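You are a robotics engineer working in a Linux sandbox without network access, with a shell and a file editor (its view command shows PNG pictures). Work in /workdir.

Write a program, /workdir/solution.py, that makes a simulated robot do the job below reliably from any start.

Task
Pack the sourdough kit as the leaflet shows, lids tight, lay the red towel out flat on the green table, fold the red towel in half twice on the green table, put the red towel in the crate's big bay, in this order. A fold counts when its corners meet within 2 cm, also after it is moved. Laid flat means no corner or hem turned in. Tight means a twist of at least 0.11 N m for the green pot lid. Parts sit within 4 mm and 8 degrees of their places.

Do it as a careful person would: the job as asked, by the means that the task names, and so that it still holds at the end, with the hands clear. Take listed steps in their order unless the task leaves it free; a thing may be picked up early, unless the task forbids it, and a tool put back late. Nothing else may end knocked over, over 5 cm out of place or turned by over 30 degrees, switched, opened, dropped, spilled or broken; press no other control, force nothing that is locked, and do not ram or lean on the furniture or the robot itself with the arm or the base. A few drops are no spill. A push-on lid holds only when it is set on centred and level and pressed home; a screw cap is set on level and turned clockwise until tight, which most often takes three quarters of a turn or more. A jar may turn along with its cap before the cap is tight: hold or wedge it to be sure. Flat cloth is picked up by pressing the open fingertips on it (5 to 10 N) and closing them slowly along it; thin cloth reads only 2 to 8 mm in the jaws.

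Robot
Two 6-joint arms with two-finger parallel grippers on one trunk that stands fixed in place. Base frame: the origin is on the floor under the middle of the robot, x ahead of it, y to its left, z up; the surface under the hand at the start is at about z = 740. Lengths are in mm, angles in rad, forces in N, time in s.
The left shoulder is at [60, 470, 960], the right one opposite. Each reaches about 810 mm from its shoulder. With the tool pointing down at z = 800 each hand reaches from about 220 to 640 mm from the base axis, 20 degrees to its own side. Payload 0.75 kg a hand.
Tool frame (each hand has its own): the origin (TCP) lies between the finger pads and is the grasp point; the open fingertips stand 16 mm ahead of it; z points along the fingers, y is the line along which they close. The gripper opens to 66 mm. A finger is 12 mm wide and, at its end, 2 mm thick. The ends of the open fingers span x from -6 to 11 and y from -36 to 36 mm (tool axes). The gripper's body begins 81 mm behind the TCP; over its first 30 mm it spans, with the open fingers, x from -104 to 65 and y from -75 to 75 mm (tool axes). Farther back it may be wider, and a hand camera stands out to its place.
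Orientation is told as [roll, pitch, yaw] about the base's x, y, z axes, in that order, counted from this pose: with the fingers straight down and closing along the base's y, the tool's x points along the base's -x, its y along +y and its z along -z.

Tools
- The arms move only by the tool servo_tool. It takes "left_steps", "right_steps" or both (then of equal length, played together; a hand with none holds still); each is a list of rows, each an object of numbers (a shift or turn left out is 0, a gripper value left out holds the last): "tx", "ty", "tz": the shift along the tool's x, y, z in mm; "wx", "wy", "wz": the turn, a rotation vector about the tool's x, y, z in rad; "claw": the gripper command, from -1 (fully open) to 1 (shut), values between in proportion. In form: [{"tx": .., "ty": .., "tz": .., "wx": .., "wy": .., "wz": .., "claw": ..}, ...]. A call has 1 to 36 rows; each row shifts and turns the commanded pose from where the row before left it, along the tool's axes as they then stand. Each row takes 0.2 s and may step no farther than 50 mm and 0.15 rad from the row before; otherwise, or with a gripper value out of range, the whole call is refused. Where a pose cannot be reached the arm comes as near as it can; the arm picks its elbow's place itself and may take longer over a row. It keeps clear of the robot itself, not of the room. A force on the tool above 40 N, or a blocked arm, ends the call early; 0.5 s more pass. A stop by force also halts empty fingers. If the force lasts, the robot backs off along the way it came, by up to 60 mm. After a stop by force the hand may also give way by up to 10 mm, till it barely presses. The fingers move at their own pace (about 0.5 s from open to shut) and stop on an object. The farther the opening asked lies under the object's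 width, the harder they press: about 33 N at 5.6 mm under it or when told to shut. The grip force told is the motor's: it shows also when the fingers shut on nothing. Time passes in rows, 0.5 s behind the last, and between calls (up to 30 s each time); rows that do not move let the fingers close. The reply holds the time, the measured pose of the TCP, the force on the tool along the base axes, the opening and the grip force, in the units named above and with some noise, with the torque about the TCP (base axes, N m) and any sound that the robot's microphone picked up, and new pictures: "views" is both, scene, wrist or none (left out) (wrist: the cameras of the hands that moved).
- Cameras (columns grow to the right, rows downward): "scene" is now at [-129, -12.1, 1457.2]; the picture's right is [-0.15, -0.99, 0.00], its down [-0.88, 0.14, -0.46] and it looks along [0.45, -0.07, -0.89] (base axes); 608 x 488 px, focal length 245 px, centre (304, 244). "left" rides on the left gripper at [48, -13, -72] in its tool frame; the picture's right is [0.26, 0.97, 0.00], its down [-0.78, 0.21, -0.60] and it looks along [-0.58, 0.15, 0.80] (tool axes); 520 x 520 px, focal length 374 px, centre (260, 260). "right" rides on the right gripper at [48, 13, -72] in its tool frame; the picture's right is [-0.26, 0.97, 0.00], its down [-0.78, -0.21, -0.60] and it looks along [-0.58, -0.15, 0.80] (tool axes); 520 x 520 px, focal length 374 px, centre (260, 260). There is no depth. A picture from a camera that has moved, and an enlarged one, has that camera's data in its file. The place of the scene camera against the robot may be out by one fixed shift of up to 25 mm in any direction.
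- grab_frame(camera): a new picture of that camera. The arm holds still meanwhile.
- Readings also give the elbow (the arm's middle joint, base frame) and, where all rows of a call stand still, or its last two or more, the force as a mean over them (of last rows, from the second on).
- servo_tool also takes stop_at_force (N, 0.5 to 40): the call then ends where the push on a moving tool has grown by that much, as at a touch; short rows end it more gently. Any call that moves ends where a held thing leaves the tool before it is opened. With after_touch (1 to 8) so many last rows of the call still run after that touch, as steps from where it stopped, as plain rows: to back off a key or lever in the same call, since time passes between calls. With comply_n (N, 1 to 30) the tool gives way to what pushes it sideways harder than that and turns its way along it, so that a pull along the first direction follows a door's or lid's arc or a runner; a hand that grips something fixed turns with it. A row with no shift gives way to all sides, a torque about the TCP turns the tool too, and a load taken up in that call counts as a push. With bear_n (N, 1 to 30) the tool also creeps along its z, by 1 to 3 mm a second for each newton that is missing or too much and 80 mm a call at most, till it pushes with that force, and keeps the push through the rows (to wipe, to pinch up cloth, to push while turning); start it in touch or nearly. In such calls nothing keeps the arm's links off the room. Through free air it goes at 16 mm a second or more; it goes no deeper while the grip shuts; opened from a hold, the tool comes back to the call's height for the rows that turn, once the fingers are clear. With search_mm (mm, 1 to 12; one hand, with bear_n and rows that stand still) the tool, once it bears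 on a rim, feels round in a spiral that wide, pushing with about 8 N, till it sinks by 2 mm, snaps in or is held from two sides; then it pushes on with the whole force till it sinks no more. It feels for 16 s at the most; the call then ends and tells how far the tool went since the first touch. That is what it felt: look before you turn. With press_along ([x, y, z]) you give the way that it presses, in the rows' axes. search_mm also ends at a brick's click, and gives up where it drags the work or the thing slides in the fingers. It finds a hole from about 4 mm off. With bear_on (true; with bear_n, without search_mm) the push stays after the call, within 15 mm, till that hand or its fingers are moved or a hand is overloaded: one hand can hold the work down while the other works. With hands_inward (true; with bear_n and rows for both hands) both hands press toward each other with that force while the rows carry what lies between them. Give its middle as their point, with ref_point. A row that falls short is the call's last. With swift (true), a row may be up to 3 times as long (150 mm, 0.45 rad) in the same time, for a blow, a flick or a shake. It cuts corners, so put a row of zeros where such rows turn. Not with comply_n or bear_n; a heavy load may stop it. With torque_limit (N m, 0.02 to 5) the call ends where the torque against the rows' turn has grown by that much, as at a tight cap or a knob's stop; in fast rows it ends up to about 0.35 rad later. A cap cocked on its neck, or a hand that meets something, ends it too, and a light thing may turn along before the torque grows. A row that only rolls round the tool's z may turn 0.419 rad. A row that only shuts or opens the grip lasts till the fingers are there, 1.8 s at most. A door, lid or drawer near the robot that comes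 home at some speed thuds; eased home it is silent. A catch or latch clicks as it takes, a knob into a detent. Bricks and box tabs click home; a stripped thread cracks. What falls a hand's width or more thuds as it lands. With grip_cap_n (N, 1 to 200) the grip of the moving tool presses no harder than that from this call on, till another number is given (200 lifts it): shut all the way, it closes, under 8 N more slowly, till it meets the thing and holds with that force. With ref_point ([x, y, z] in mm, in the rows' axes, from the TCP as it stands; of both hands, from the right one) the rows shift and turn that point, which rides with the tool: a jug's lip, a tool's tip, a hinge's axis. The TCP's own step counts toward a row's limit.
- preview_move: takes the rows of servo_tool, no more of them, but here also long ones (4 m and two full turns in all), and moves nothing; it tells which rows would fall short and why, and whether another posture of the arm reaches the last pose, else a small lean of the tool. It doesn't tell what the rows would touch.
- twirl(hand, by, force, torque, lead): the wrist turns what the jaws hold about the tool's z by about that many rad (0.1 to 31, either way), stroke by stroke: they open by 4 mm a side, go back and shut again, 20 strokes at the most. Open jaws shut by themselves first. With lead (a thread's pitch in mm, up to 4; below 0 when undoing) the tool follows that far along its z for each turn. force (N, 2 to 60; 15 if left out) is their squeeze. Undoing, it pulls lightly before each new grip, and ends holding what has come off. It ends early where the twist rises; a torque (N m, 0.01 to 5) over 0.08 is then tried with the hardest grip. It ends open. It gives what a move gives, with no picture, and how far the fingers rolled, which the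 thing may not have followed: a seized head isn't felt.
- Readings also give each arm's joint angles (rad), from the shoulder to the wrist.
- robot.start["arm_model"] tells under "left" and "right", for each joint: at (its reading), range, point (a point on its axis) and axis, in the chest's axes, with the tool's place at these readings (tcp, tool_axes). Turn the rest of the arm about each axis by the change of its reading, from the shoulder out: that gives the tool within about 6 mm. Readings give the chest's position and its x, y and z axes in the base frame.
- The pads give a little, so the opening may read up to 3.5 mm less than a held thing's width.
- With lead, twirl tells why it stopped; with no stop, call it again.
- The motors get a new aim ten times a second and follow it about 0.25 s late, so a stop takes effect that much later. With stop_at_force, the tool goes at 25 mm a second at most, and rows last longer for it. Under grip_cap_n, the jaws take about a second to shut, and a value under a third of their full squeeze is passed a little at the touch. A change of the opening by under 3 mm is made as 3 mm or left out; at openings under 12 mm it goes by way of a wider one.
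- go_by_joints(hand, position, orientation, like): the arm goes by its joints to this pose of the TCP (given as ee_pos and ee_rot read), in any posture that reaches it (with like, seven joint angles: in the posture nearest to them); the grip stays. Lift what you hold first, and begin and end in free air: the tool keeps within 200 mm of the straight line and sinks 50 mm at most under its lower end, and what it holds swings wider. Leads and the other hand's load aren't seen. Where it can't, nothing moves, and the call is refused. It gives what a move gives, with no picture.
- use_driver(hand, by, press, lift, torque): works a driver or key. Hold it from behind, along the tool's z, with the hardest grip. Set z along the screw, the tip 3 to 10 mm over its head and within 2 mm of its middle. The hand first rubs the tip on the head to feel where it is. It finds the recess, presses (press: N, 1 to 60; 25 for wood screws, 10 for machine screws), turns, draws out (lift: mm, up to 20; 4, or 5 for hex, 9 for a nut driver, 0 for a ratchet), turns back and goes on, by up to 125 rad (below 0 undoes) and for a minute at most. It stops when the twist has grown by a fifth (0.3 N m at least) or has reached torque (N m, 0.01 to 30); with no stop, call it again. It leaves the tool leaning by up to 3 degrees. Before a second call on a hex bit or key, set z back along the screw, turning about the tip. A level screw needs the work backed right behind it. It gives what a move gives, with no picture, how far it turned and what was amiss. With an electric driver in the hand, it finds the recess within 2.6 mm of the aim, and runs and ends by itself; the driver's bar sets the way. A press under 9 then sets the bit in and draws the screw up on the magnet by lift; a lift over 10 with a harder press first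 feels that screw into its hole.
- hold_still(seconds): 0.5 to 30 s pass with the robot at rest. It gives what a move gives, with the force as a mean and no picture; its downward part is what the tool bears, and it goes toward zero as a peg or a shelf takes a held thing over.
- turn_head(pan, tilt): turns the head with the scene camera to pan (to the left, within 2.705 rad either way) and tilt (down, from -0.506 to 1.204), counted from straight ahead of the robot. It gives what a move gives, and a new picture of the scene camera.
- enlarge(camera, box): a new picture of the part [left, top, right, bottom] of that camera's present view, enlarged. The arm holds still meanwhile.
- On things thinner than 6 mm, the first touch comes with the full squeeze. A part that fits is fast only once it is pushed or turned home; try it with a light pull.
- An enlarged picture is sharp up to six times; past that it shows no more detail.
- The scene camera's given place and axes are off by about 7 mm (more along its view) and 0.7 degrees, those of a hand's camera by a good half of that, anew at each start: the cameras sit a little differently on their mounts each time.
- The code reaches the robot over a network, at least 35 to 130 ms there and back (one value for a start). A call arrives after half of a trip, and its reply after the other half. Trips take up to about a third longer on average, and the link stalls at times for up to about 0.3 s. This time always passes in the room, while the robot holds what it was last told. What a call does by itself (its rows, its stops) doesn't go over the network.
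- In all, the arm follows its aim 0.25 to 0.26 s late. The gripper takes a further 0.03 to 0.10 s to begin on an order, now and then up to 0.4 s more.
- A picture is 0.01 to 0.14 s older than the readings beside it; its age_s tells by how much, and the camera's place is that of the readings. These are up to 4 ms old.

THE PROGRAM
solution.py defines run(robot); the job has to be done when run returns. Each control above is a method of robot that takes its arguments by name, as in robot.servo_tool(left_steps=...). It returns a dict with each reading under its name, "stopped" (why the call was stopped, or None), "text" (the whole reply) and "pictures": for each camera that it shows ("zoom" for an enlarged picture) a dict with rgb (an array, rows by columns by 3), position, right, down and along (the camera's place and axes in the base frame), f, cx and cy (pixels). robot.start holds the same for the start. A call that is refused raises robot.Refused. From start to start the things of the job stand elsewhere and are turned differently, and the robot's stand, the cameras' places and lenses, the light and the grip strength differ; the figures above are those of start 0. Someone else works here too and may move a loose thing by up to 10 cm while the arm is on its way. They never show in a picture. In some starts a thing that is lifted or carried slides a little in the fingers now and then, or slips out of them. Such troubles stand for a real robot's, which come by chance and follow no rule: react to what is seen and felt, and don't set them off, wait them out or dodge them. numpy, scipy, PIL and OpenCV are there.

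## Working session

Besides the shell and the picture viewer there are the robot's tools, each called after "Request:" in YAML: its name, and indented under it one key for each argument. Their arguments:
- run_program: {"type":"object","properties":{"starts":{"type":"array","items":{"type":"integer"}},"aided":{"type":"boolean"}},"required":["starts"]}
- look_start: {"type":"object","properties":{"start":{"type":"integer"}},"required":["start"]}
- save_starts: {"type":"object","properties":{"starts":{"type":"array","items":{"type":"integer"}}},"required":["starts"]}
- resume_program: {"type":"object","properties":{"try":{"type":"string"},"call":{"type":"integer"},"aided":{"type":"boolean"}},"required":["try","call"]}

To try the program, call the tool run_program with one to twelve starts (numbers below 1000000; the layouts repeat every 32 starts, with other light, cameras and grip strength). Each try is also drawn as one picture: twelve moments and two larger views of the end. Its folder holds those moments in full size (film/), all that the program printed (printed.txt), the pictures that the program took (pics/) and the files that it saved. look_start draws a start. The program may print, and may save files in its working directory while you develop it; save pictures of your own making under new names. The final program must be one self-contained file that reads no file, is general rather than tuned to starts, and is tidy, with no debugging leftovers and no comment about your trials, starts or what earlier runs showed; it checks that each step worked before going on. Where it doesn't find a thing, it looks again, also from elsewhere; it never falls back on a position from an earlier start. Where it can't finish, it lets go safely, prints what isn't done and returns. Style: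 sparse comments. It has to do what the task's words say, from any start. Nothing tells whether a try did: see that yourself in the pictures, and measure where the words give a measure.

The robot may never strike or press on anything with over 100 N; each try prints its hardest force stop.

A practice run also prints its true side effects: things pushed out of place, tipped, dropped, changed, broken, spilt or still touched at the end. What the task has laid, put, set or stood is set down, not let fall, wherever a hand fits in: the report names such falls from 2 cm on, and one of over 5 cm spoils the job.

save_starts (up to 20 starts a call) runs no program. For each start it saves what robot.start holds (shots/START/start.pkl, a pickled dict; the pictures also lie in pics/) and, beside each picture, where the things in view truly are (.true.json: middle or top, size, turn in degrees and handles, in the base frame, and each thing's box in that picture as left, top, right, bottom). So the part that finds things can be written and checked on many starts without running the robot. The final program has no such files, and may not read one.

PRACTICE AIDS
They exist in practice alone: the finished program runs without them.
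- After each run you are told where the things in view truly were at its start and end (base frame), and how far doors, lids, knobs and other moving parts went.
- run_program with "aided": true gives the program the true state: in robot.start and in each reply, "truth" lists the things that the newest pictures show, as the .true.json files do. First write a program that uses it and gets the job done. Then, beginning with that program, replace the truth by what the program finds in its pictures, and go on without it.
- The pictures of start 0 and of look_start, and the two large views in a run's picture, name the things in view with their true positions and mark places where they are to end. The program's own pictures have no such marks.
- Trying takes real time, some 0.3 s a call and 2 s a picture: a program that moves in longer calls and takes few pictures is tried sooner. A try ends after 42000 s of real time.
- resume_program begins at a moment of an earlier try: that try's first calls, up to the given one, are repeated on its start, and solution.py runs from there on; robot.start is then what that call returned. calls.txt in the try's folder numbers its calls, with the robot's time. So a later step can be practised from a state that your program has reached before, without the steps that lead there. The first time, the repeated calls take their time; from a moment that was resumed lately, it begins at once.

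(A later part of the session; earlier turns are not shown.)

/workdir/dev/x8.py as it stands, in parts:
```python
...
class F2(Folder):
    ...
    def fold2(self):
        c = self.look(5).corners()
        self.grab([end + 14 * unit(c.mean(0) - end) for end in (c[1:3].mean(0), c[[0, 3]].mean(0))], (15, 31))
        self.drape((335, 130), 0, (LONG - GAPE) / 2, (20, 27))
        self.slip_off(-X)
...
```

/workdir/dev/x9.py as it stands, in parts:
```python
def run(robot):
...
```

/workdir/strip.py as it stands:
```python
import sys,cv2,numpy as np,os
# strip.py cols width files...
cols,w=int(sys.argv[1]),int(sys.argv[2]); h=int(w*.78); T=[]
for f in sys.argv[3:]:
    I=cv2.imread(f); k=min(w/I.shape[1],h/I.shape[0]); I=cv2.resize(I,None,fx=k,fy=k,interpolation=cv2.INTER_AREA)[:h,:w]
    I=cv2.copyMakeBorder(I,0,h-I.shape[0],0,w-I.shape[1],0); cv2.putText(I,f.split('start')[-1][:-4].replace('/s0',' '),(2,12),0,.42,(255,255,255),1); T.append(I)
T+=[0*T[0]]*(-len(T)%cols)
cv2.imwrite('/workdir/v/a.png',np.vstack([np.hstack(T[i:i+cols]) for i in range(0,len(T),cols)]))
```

View /workdir/v/a.png

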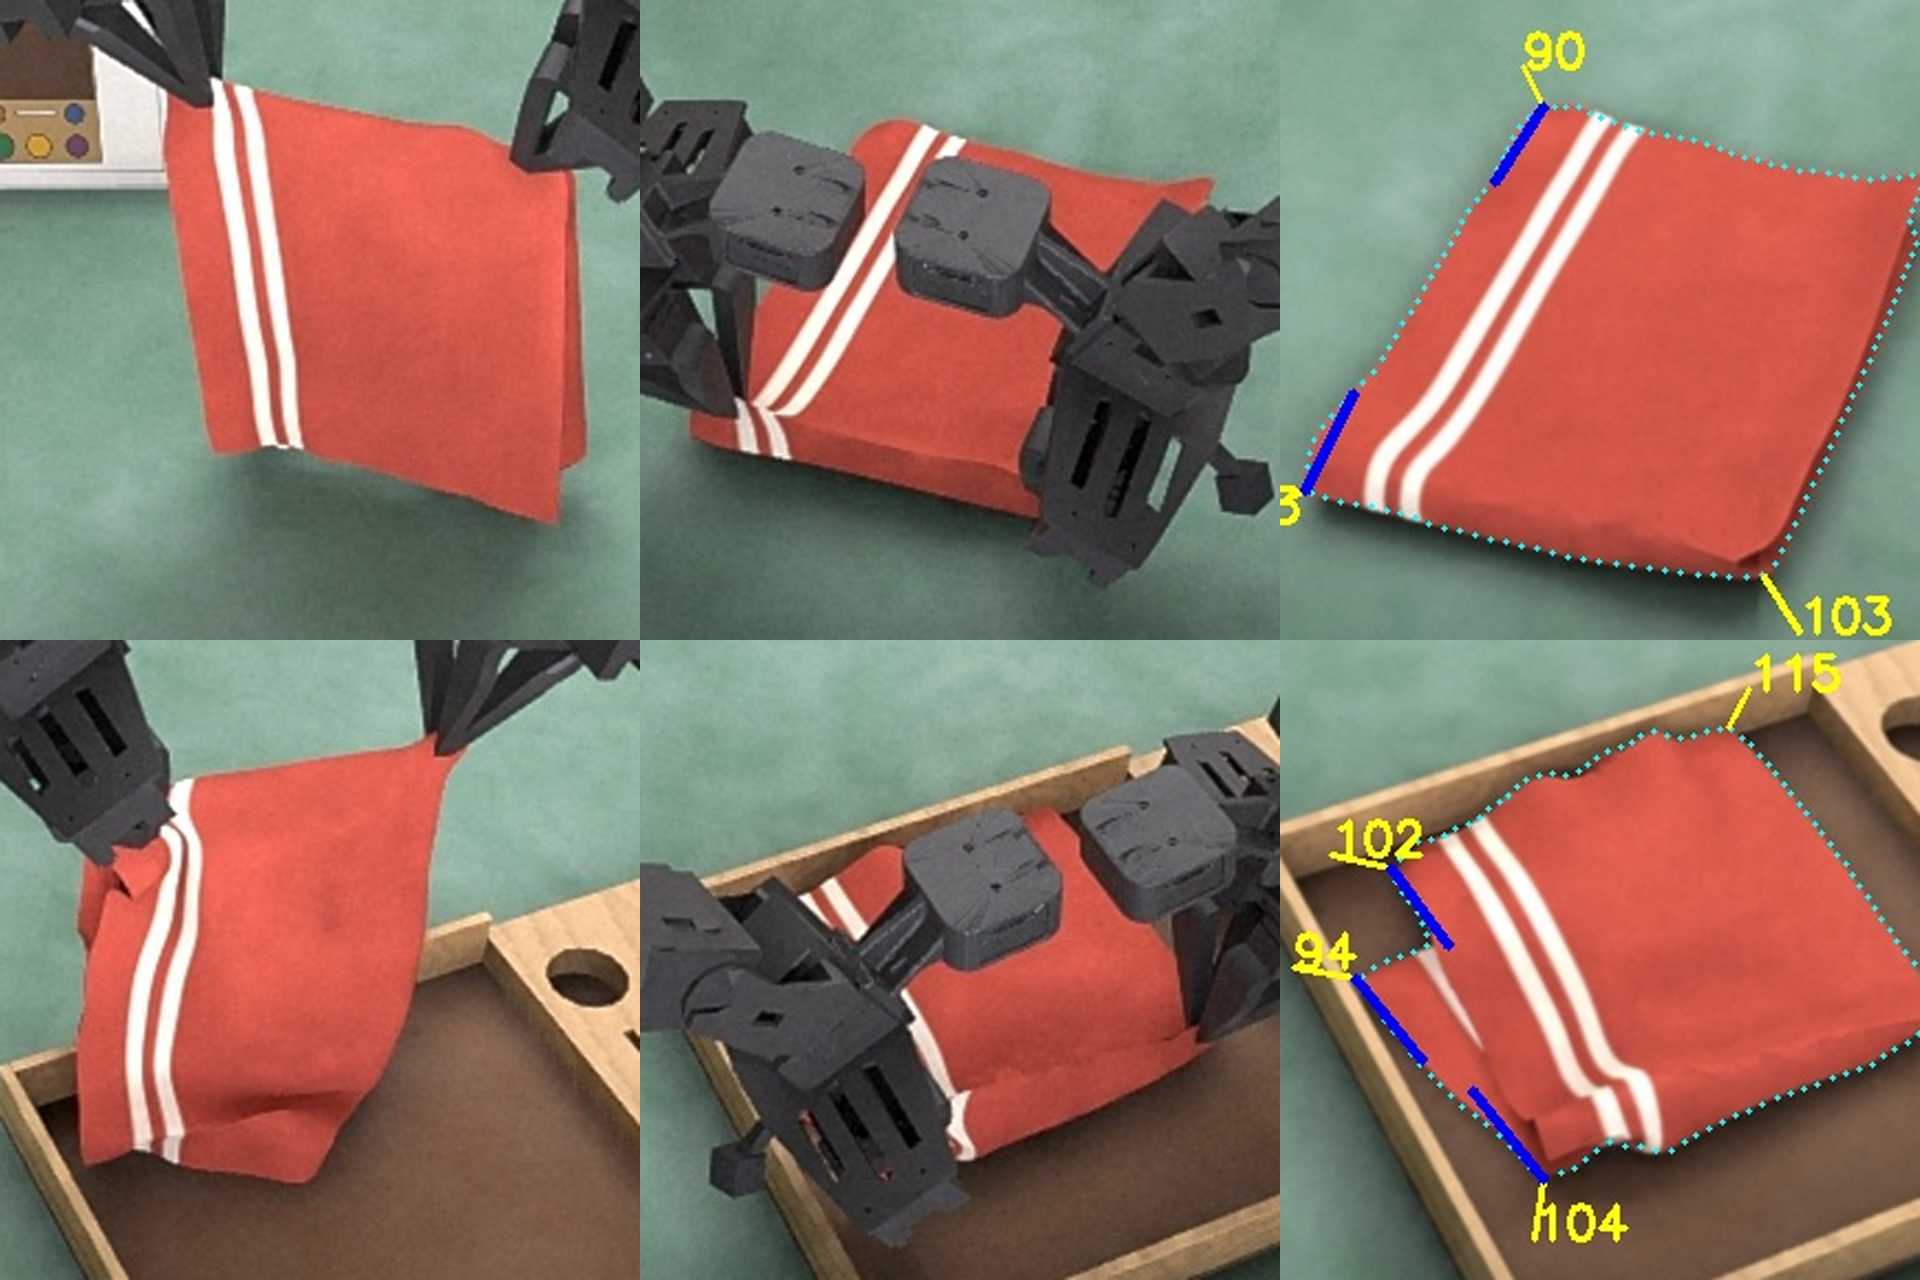

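```bash
cd /workdir && for s in 1 10 3 5; do grep "origin" runs/021_start$s/out.txt | cut -c1-150; sed -n '/CHECKPOINT fold2/,$p' runs/021_start$s/out.txt | cut -c1-230 | head -14; echo; done; python3 - <<'E'
import glob,subprocess
fs=[]
for s in (1,10,3,5):
    ck=int(glob.glob(f'runs/021_start{s}/ck_*fold2.pkl')[0].split('ck_')[1][:4])
    a=[f for f in sorted(glob.glob(f'runs/021_start{s}/s*.jpg')) if int(f.split('/s')[-1][:4])>ck][:5]
    fs+=a
subprocess.run(['python3','strip.py','5','400']+fs)
E
sed -n 186,196p runs/027_start10/calls.txt | cut -c1-120
```

```text
94 174s origin [268.   72.3 740. ] [np.int64(45), np.int64(0), np.int64(90)] (0, 0, -8)
201 389s CHECKPOINT fold2
203 389s   look area 0.256 flaw 18.3 [216.3 184.  172.3 179.2] [[327, -54], [504, -4], [457, 161], [278, 155]] [([451, 165], 120), ([289, 143], 103), ([331, -51], 95), ([493, -15], 84)]
203 389s   CLOTH  [[474, 127, 741], [388, 106, 742], [426, 170, 741], [441, 157, 756]] 0.27 773.0 {}
209 401s pinch right [411.7 -13.2 742. ] yaw 14 lean 0 [-5.  23.8 10.2] 2.3 50.0
209 401s stow 6.25481346506524 [ 0. -1. -0.] [ 581.1 -347.6  745. ]
210 404s   moved True [('right', array([-6.9, -5. , -2.6]), 2.3, 15, [1.1, -0.2, -4.5])]
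211 404s   CLOTH carry [[470, 22, 823], [393, -44, 744], [376, 53, 741], [407, 42, 831]] 0.11 1020.0 {}
212 407s   moved True [('right', array([0.1, 1.2, 1.9]), 2.3, 11, [-12.3, -6.7, -5.1])]
213 412s   moved True [('right', array([ 6.3,  4.2, -0.9]), 2.3, 0, [1.1, 1.2, 1.6])]
214 412s   CLOTH bay [[628, -225, 759], [495, -190, 741], [577, -121, 741], [603, -218, 778]] 0.25 808.0 {}
219 418s   look area 0.260 flaw 35.1 [235.6 153.3 223.9 163.8] [[576, -403], [666, -279], [563, -81], [453, -202]] [([663, -241], 104), ([635, -190], 138), ([549, -97], 63), ([453, -174], 55), ([462, -216], 127), ([595, -374], 128
219 418s   CLOTH  [[628, -226, 760], [495, -190, 741], [577, -121, 741], [606, -209, 780]] 0.26 806.0 {}
219 418s   TRUE crate [513.0, -316.0, 758.0] tilt 0 yaw -87.0 est-true [ 0.9 -0.9  0. ] tilt 0.0 yaw -87.1 {}

100 183s origin [268.   64.6 740. ] [np.int64(0), np.int64(90), np.int64(45)] (0, 0, -8)
208 414s CHECKPOINT fold2
210 414s   look area 0.269 flaw 19.8 [198.4 183.6 177.4 204.4] [[294, -39], [475, -9], [493, 167], [289, 159]] [([487, 156], 117), ([439, 173], 138), ([321, 170], 122), ([279, 140], 93), ([304, -23], 109), ([489, -23], 75), ([497,
210 414s   CLOTH  [[455, 174, 743], [454, 164, 741], [482, 162, 751], [445, 180, 742]] 0.27 775.0 {}
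215 426s pinch right [385.4  -7.3 742. ] yaw -2 lean 0 [-0.6 24.4  9.2] 3.2 50.0
215 426s stow 1.2665394449278722 [ 0.9 -0.4 -0. ] [ 516.9 -368.   745. ]
216 429s   moved True [('right', array([-1.9,  0.6,  0.7]), 3.2, 18, [2.8, 3.9, -1.4])]
217 429s   CLOTH carry [[436, 9, 828], [428, 25, 810], [472, 24, 855], [439, 24, 832]] 0.09 1029.0 {}
218 433s   moved True [('right', array([ 2.9, -1.6, -1.2]), 3.2, 0, [3.4, 2.1, 0.2])]
219 438s   moved True [('right', array([-1. ,  1.6,  0.2]), 3.2, 0, [-8.3, -1.4, 2.6])]
220 438s   CLOTH bay [[414, -256, 746], [407, -280, 746], [417, -216, 746], [396, -255, 746]] 0.21 798.0 {}
225 445s   look area 0.255 flaw 22.2 [212.3 219.1 143.5 186.6] [[345, -391], [553, -459], [573, -317], [430, -197]] [([568, -283], 106), ([420, -217], 95), ([349, -384], 94), ([541, -449], 127), ([569, -425], 124)]
225 445s   CLOTH  [[414, -256, 746], [407, -280, 746], [416, -214, 746], [396, -255, 746]] 0.23 795.0 {}
225 445s   TRUE crate [531.0, -369.0, 758.0] tilt 0 yaw 65.0 est-true [ 1.7 -1.3  0. ] tilt 0.0 yaw 65.4 {}

103 215s origin [268.  30. 740.] [np.int64(0), np.int64(90), np.int64(45)] (0, 0, -8)
211 443s CHECKPOINT fold2
213 443s   look area 0.259 flaw 14.8 [197.9 175.  202.1 179.8] [[307, -36], [481, -23], [467, 177], [288, 160]] [([452, 177], 115), ([290, 156], 96), ([319, -40], 99), ([488, -21], 67)]
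213 443s   CLOTH  [[450, 196, 741], [420, 181, 755], [469, 167, 741], [446, 189, 741]] 0.27 767.0 {}
217 452s   ! servo_tool {'right hand out of reach, approached as far as the arm can': 'row 6 (row 6: joint 2 at its end (1 is at the shoulder); short by 5.0 mm and 0.0 rad)'}
218 454s pinch right [393.1 -13.3 742. ] yaw 5 lean 0 [-2.4 20.5  9.8] 3.2 50.0
218 454s stow 2.058893186476922 [-0.3 -1.   0. ] [ 565.4 -453.8  745. ]
219 457s   moved True [('right', array([-1.1, -0.7,  1.6]), 3.2, 18, [4.6, 5.5, -0.3])]
220 457s   CLOTH carry [[470, 54, 845], [437, 65, 869], [416, -22, 820], [467, 24, 840]] 0.1 1032.0 {}
221 461s   moved True [('right', array([-0. , -0.8, -0.1]), 2.9, 11, [-11.3, -3.3, -4.7])]
222 466s   moved True [('right', array([2.3, 4.9, 0.8]), 2.9, 0, [0.4, 0.8, 2.3])]
223 466s   CLOTH bay [[671, -303, 746], [632, -297, 770], [618, -370, 747], [662, -334, 746]] 0.21 796.0 {}
228 472s   look area 0.242 flaw 17.1 [176.4 158.4 214.1 189.8] [[489, -454], [632, -522], [687, -315], [501, -278]] [([675, -314], 94), ([515, -277], 93), ([492, -445], 139), ([618, -512], 100)]
228 472s   CLOTH  [[672, -300, 746], [633, -299, 770], [618, -370, 747], [662, -334, 746]] 0.21 802.0 {}
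228 472s   TRUE crate [553.0, -454.0, 758.0] tilt 0 yaw -15.0 est-true [ 1.4 -1.1 -0. ] tilt 0.0 yaw -14.9 {}

103 210s origin [268.  30. 740.] [np.int64(0), np.int64(90), np.int64(45)] (0, 0, 6)
327 651s CHECKPOINT fold2
329 651s   look area 0.258 flaw 13.8 [205.1 190.8 187.3 168.9] [[302, -37], [493, -23], [473, 162], [304, 167]] [([470, 171], 97), ([300, 166], 78), ([311, -28], 104), ([501, -14], 66)]
329 651s   CLOTH  [[476, 61, 741], [455, 131, 746], [479, 151, 741], [477, 165, 754]] 0.26 766.0 {}
333 660s   ! servo_tool {'right hand out of reach, approached as far as the arm can': 'row 6 (row 6: joint 2 at its end (1 is at the shoulder); short by 5.0 mm and 0.0 rad)'}
335 662s pinch right [396.6   0.5 742. ] yaw 3 lean 0 [-0.  18.8 12.4] 8.2 50.0
335 662s stow 0.05693535975950681 [ 0. -1.  0.] [ 528.6 -529.9  745. ]
336 665s   moved True [('right', array([-5.6, -2.1, -4.4]), 8.2, 21, [-0.4, 1.2, -3.8])]
337 665s   CLOTH carry [[503, -3, 810], [472, 23, 866], [495, 39, 869], [483, 60, 873]] 0.09 1020.0 {}
338 670s   moved True [('right', array([-2.3, -1.9,  2.5]), 8.2, 0, [-9.8, -1.0, -3.8])]
339 674s   moved True [('right', array([ 3.7,  0.8, -1. ]), 8.2, 0, [-6.0, 1.2, 2.3])]
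340 674s   CLOTH bay [[614, -413, 751], [564, -422, 772], [604, -387, 757], [601, -382, 781]] 0.2 781.0 {}
345 681s   look area 0.227 flaw 21.1 [180.9 153.2 174.9 196.4] [[458, -556], [610, -574], [617, -399], [422, -378]] [([624, -399], 105), ([431, -393], 90), ([457, -552], 126), ([549, -580], 139), ([623, -547], 94), ([624, -432], 1
345 681s   CLOTH  [[614, -413, 748], [563, -426, 772], [605, -389, 759], [602, -387, 785]] 0.21 785.0 {}
345 681s   TRUE crate [478.0, -492.0, 758.0] tilt 0 yaw -89.0 est-true [ 0.6 -1.5  0. ] tilt 0.0 yaw -89.2 {}

186 330.3 s enlarge
187 331.4 s servo_tool
188 335.8 s servo_tool
189 335.8 s enlarge
190 335.9 s enlarge
191 337.4 s servo_tool
192 339.6 s servo_tool
193 347.5 s servo_tool
194 348.9 s servo_tool
195 351.1 s servo_tool
196 356.1 s servo_tool
```

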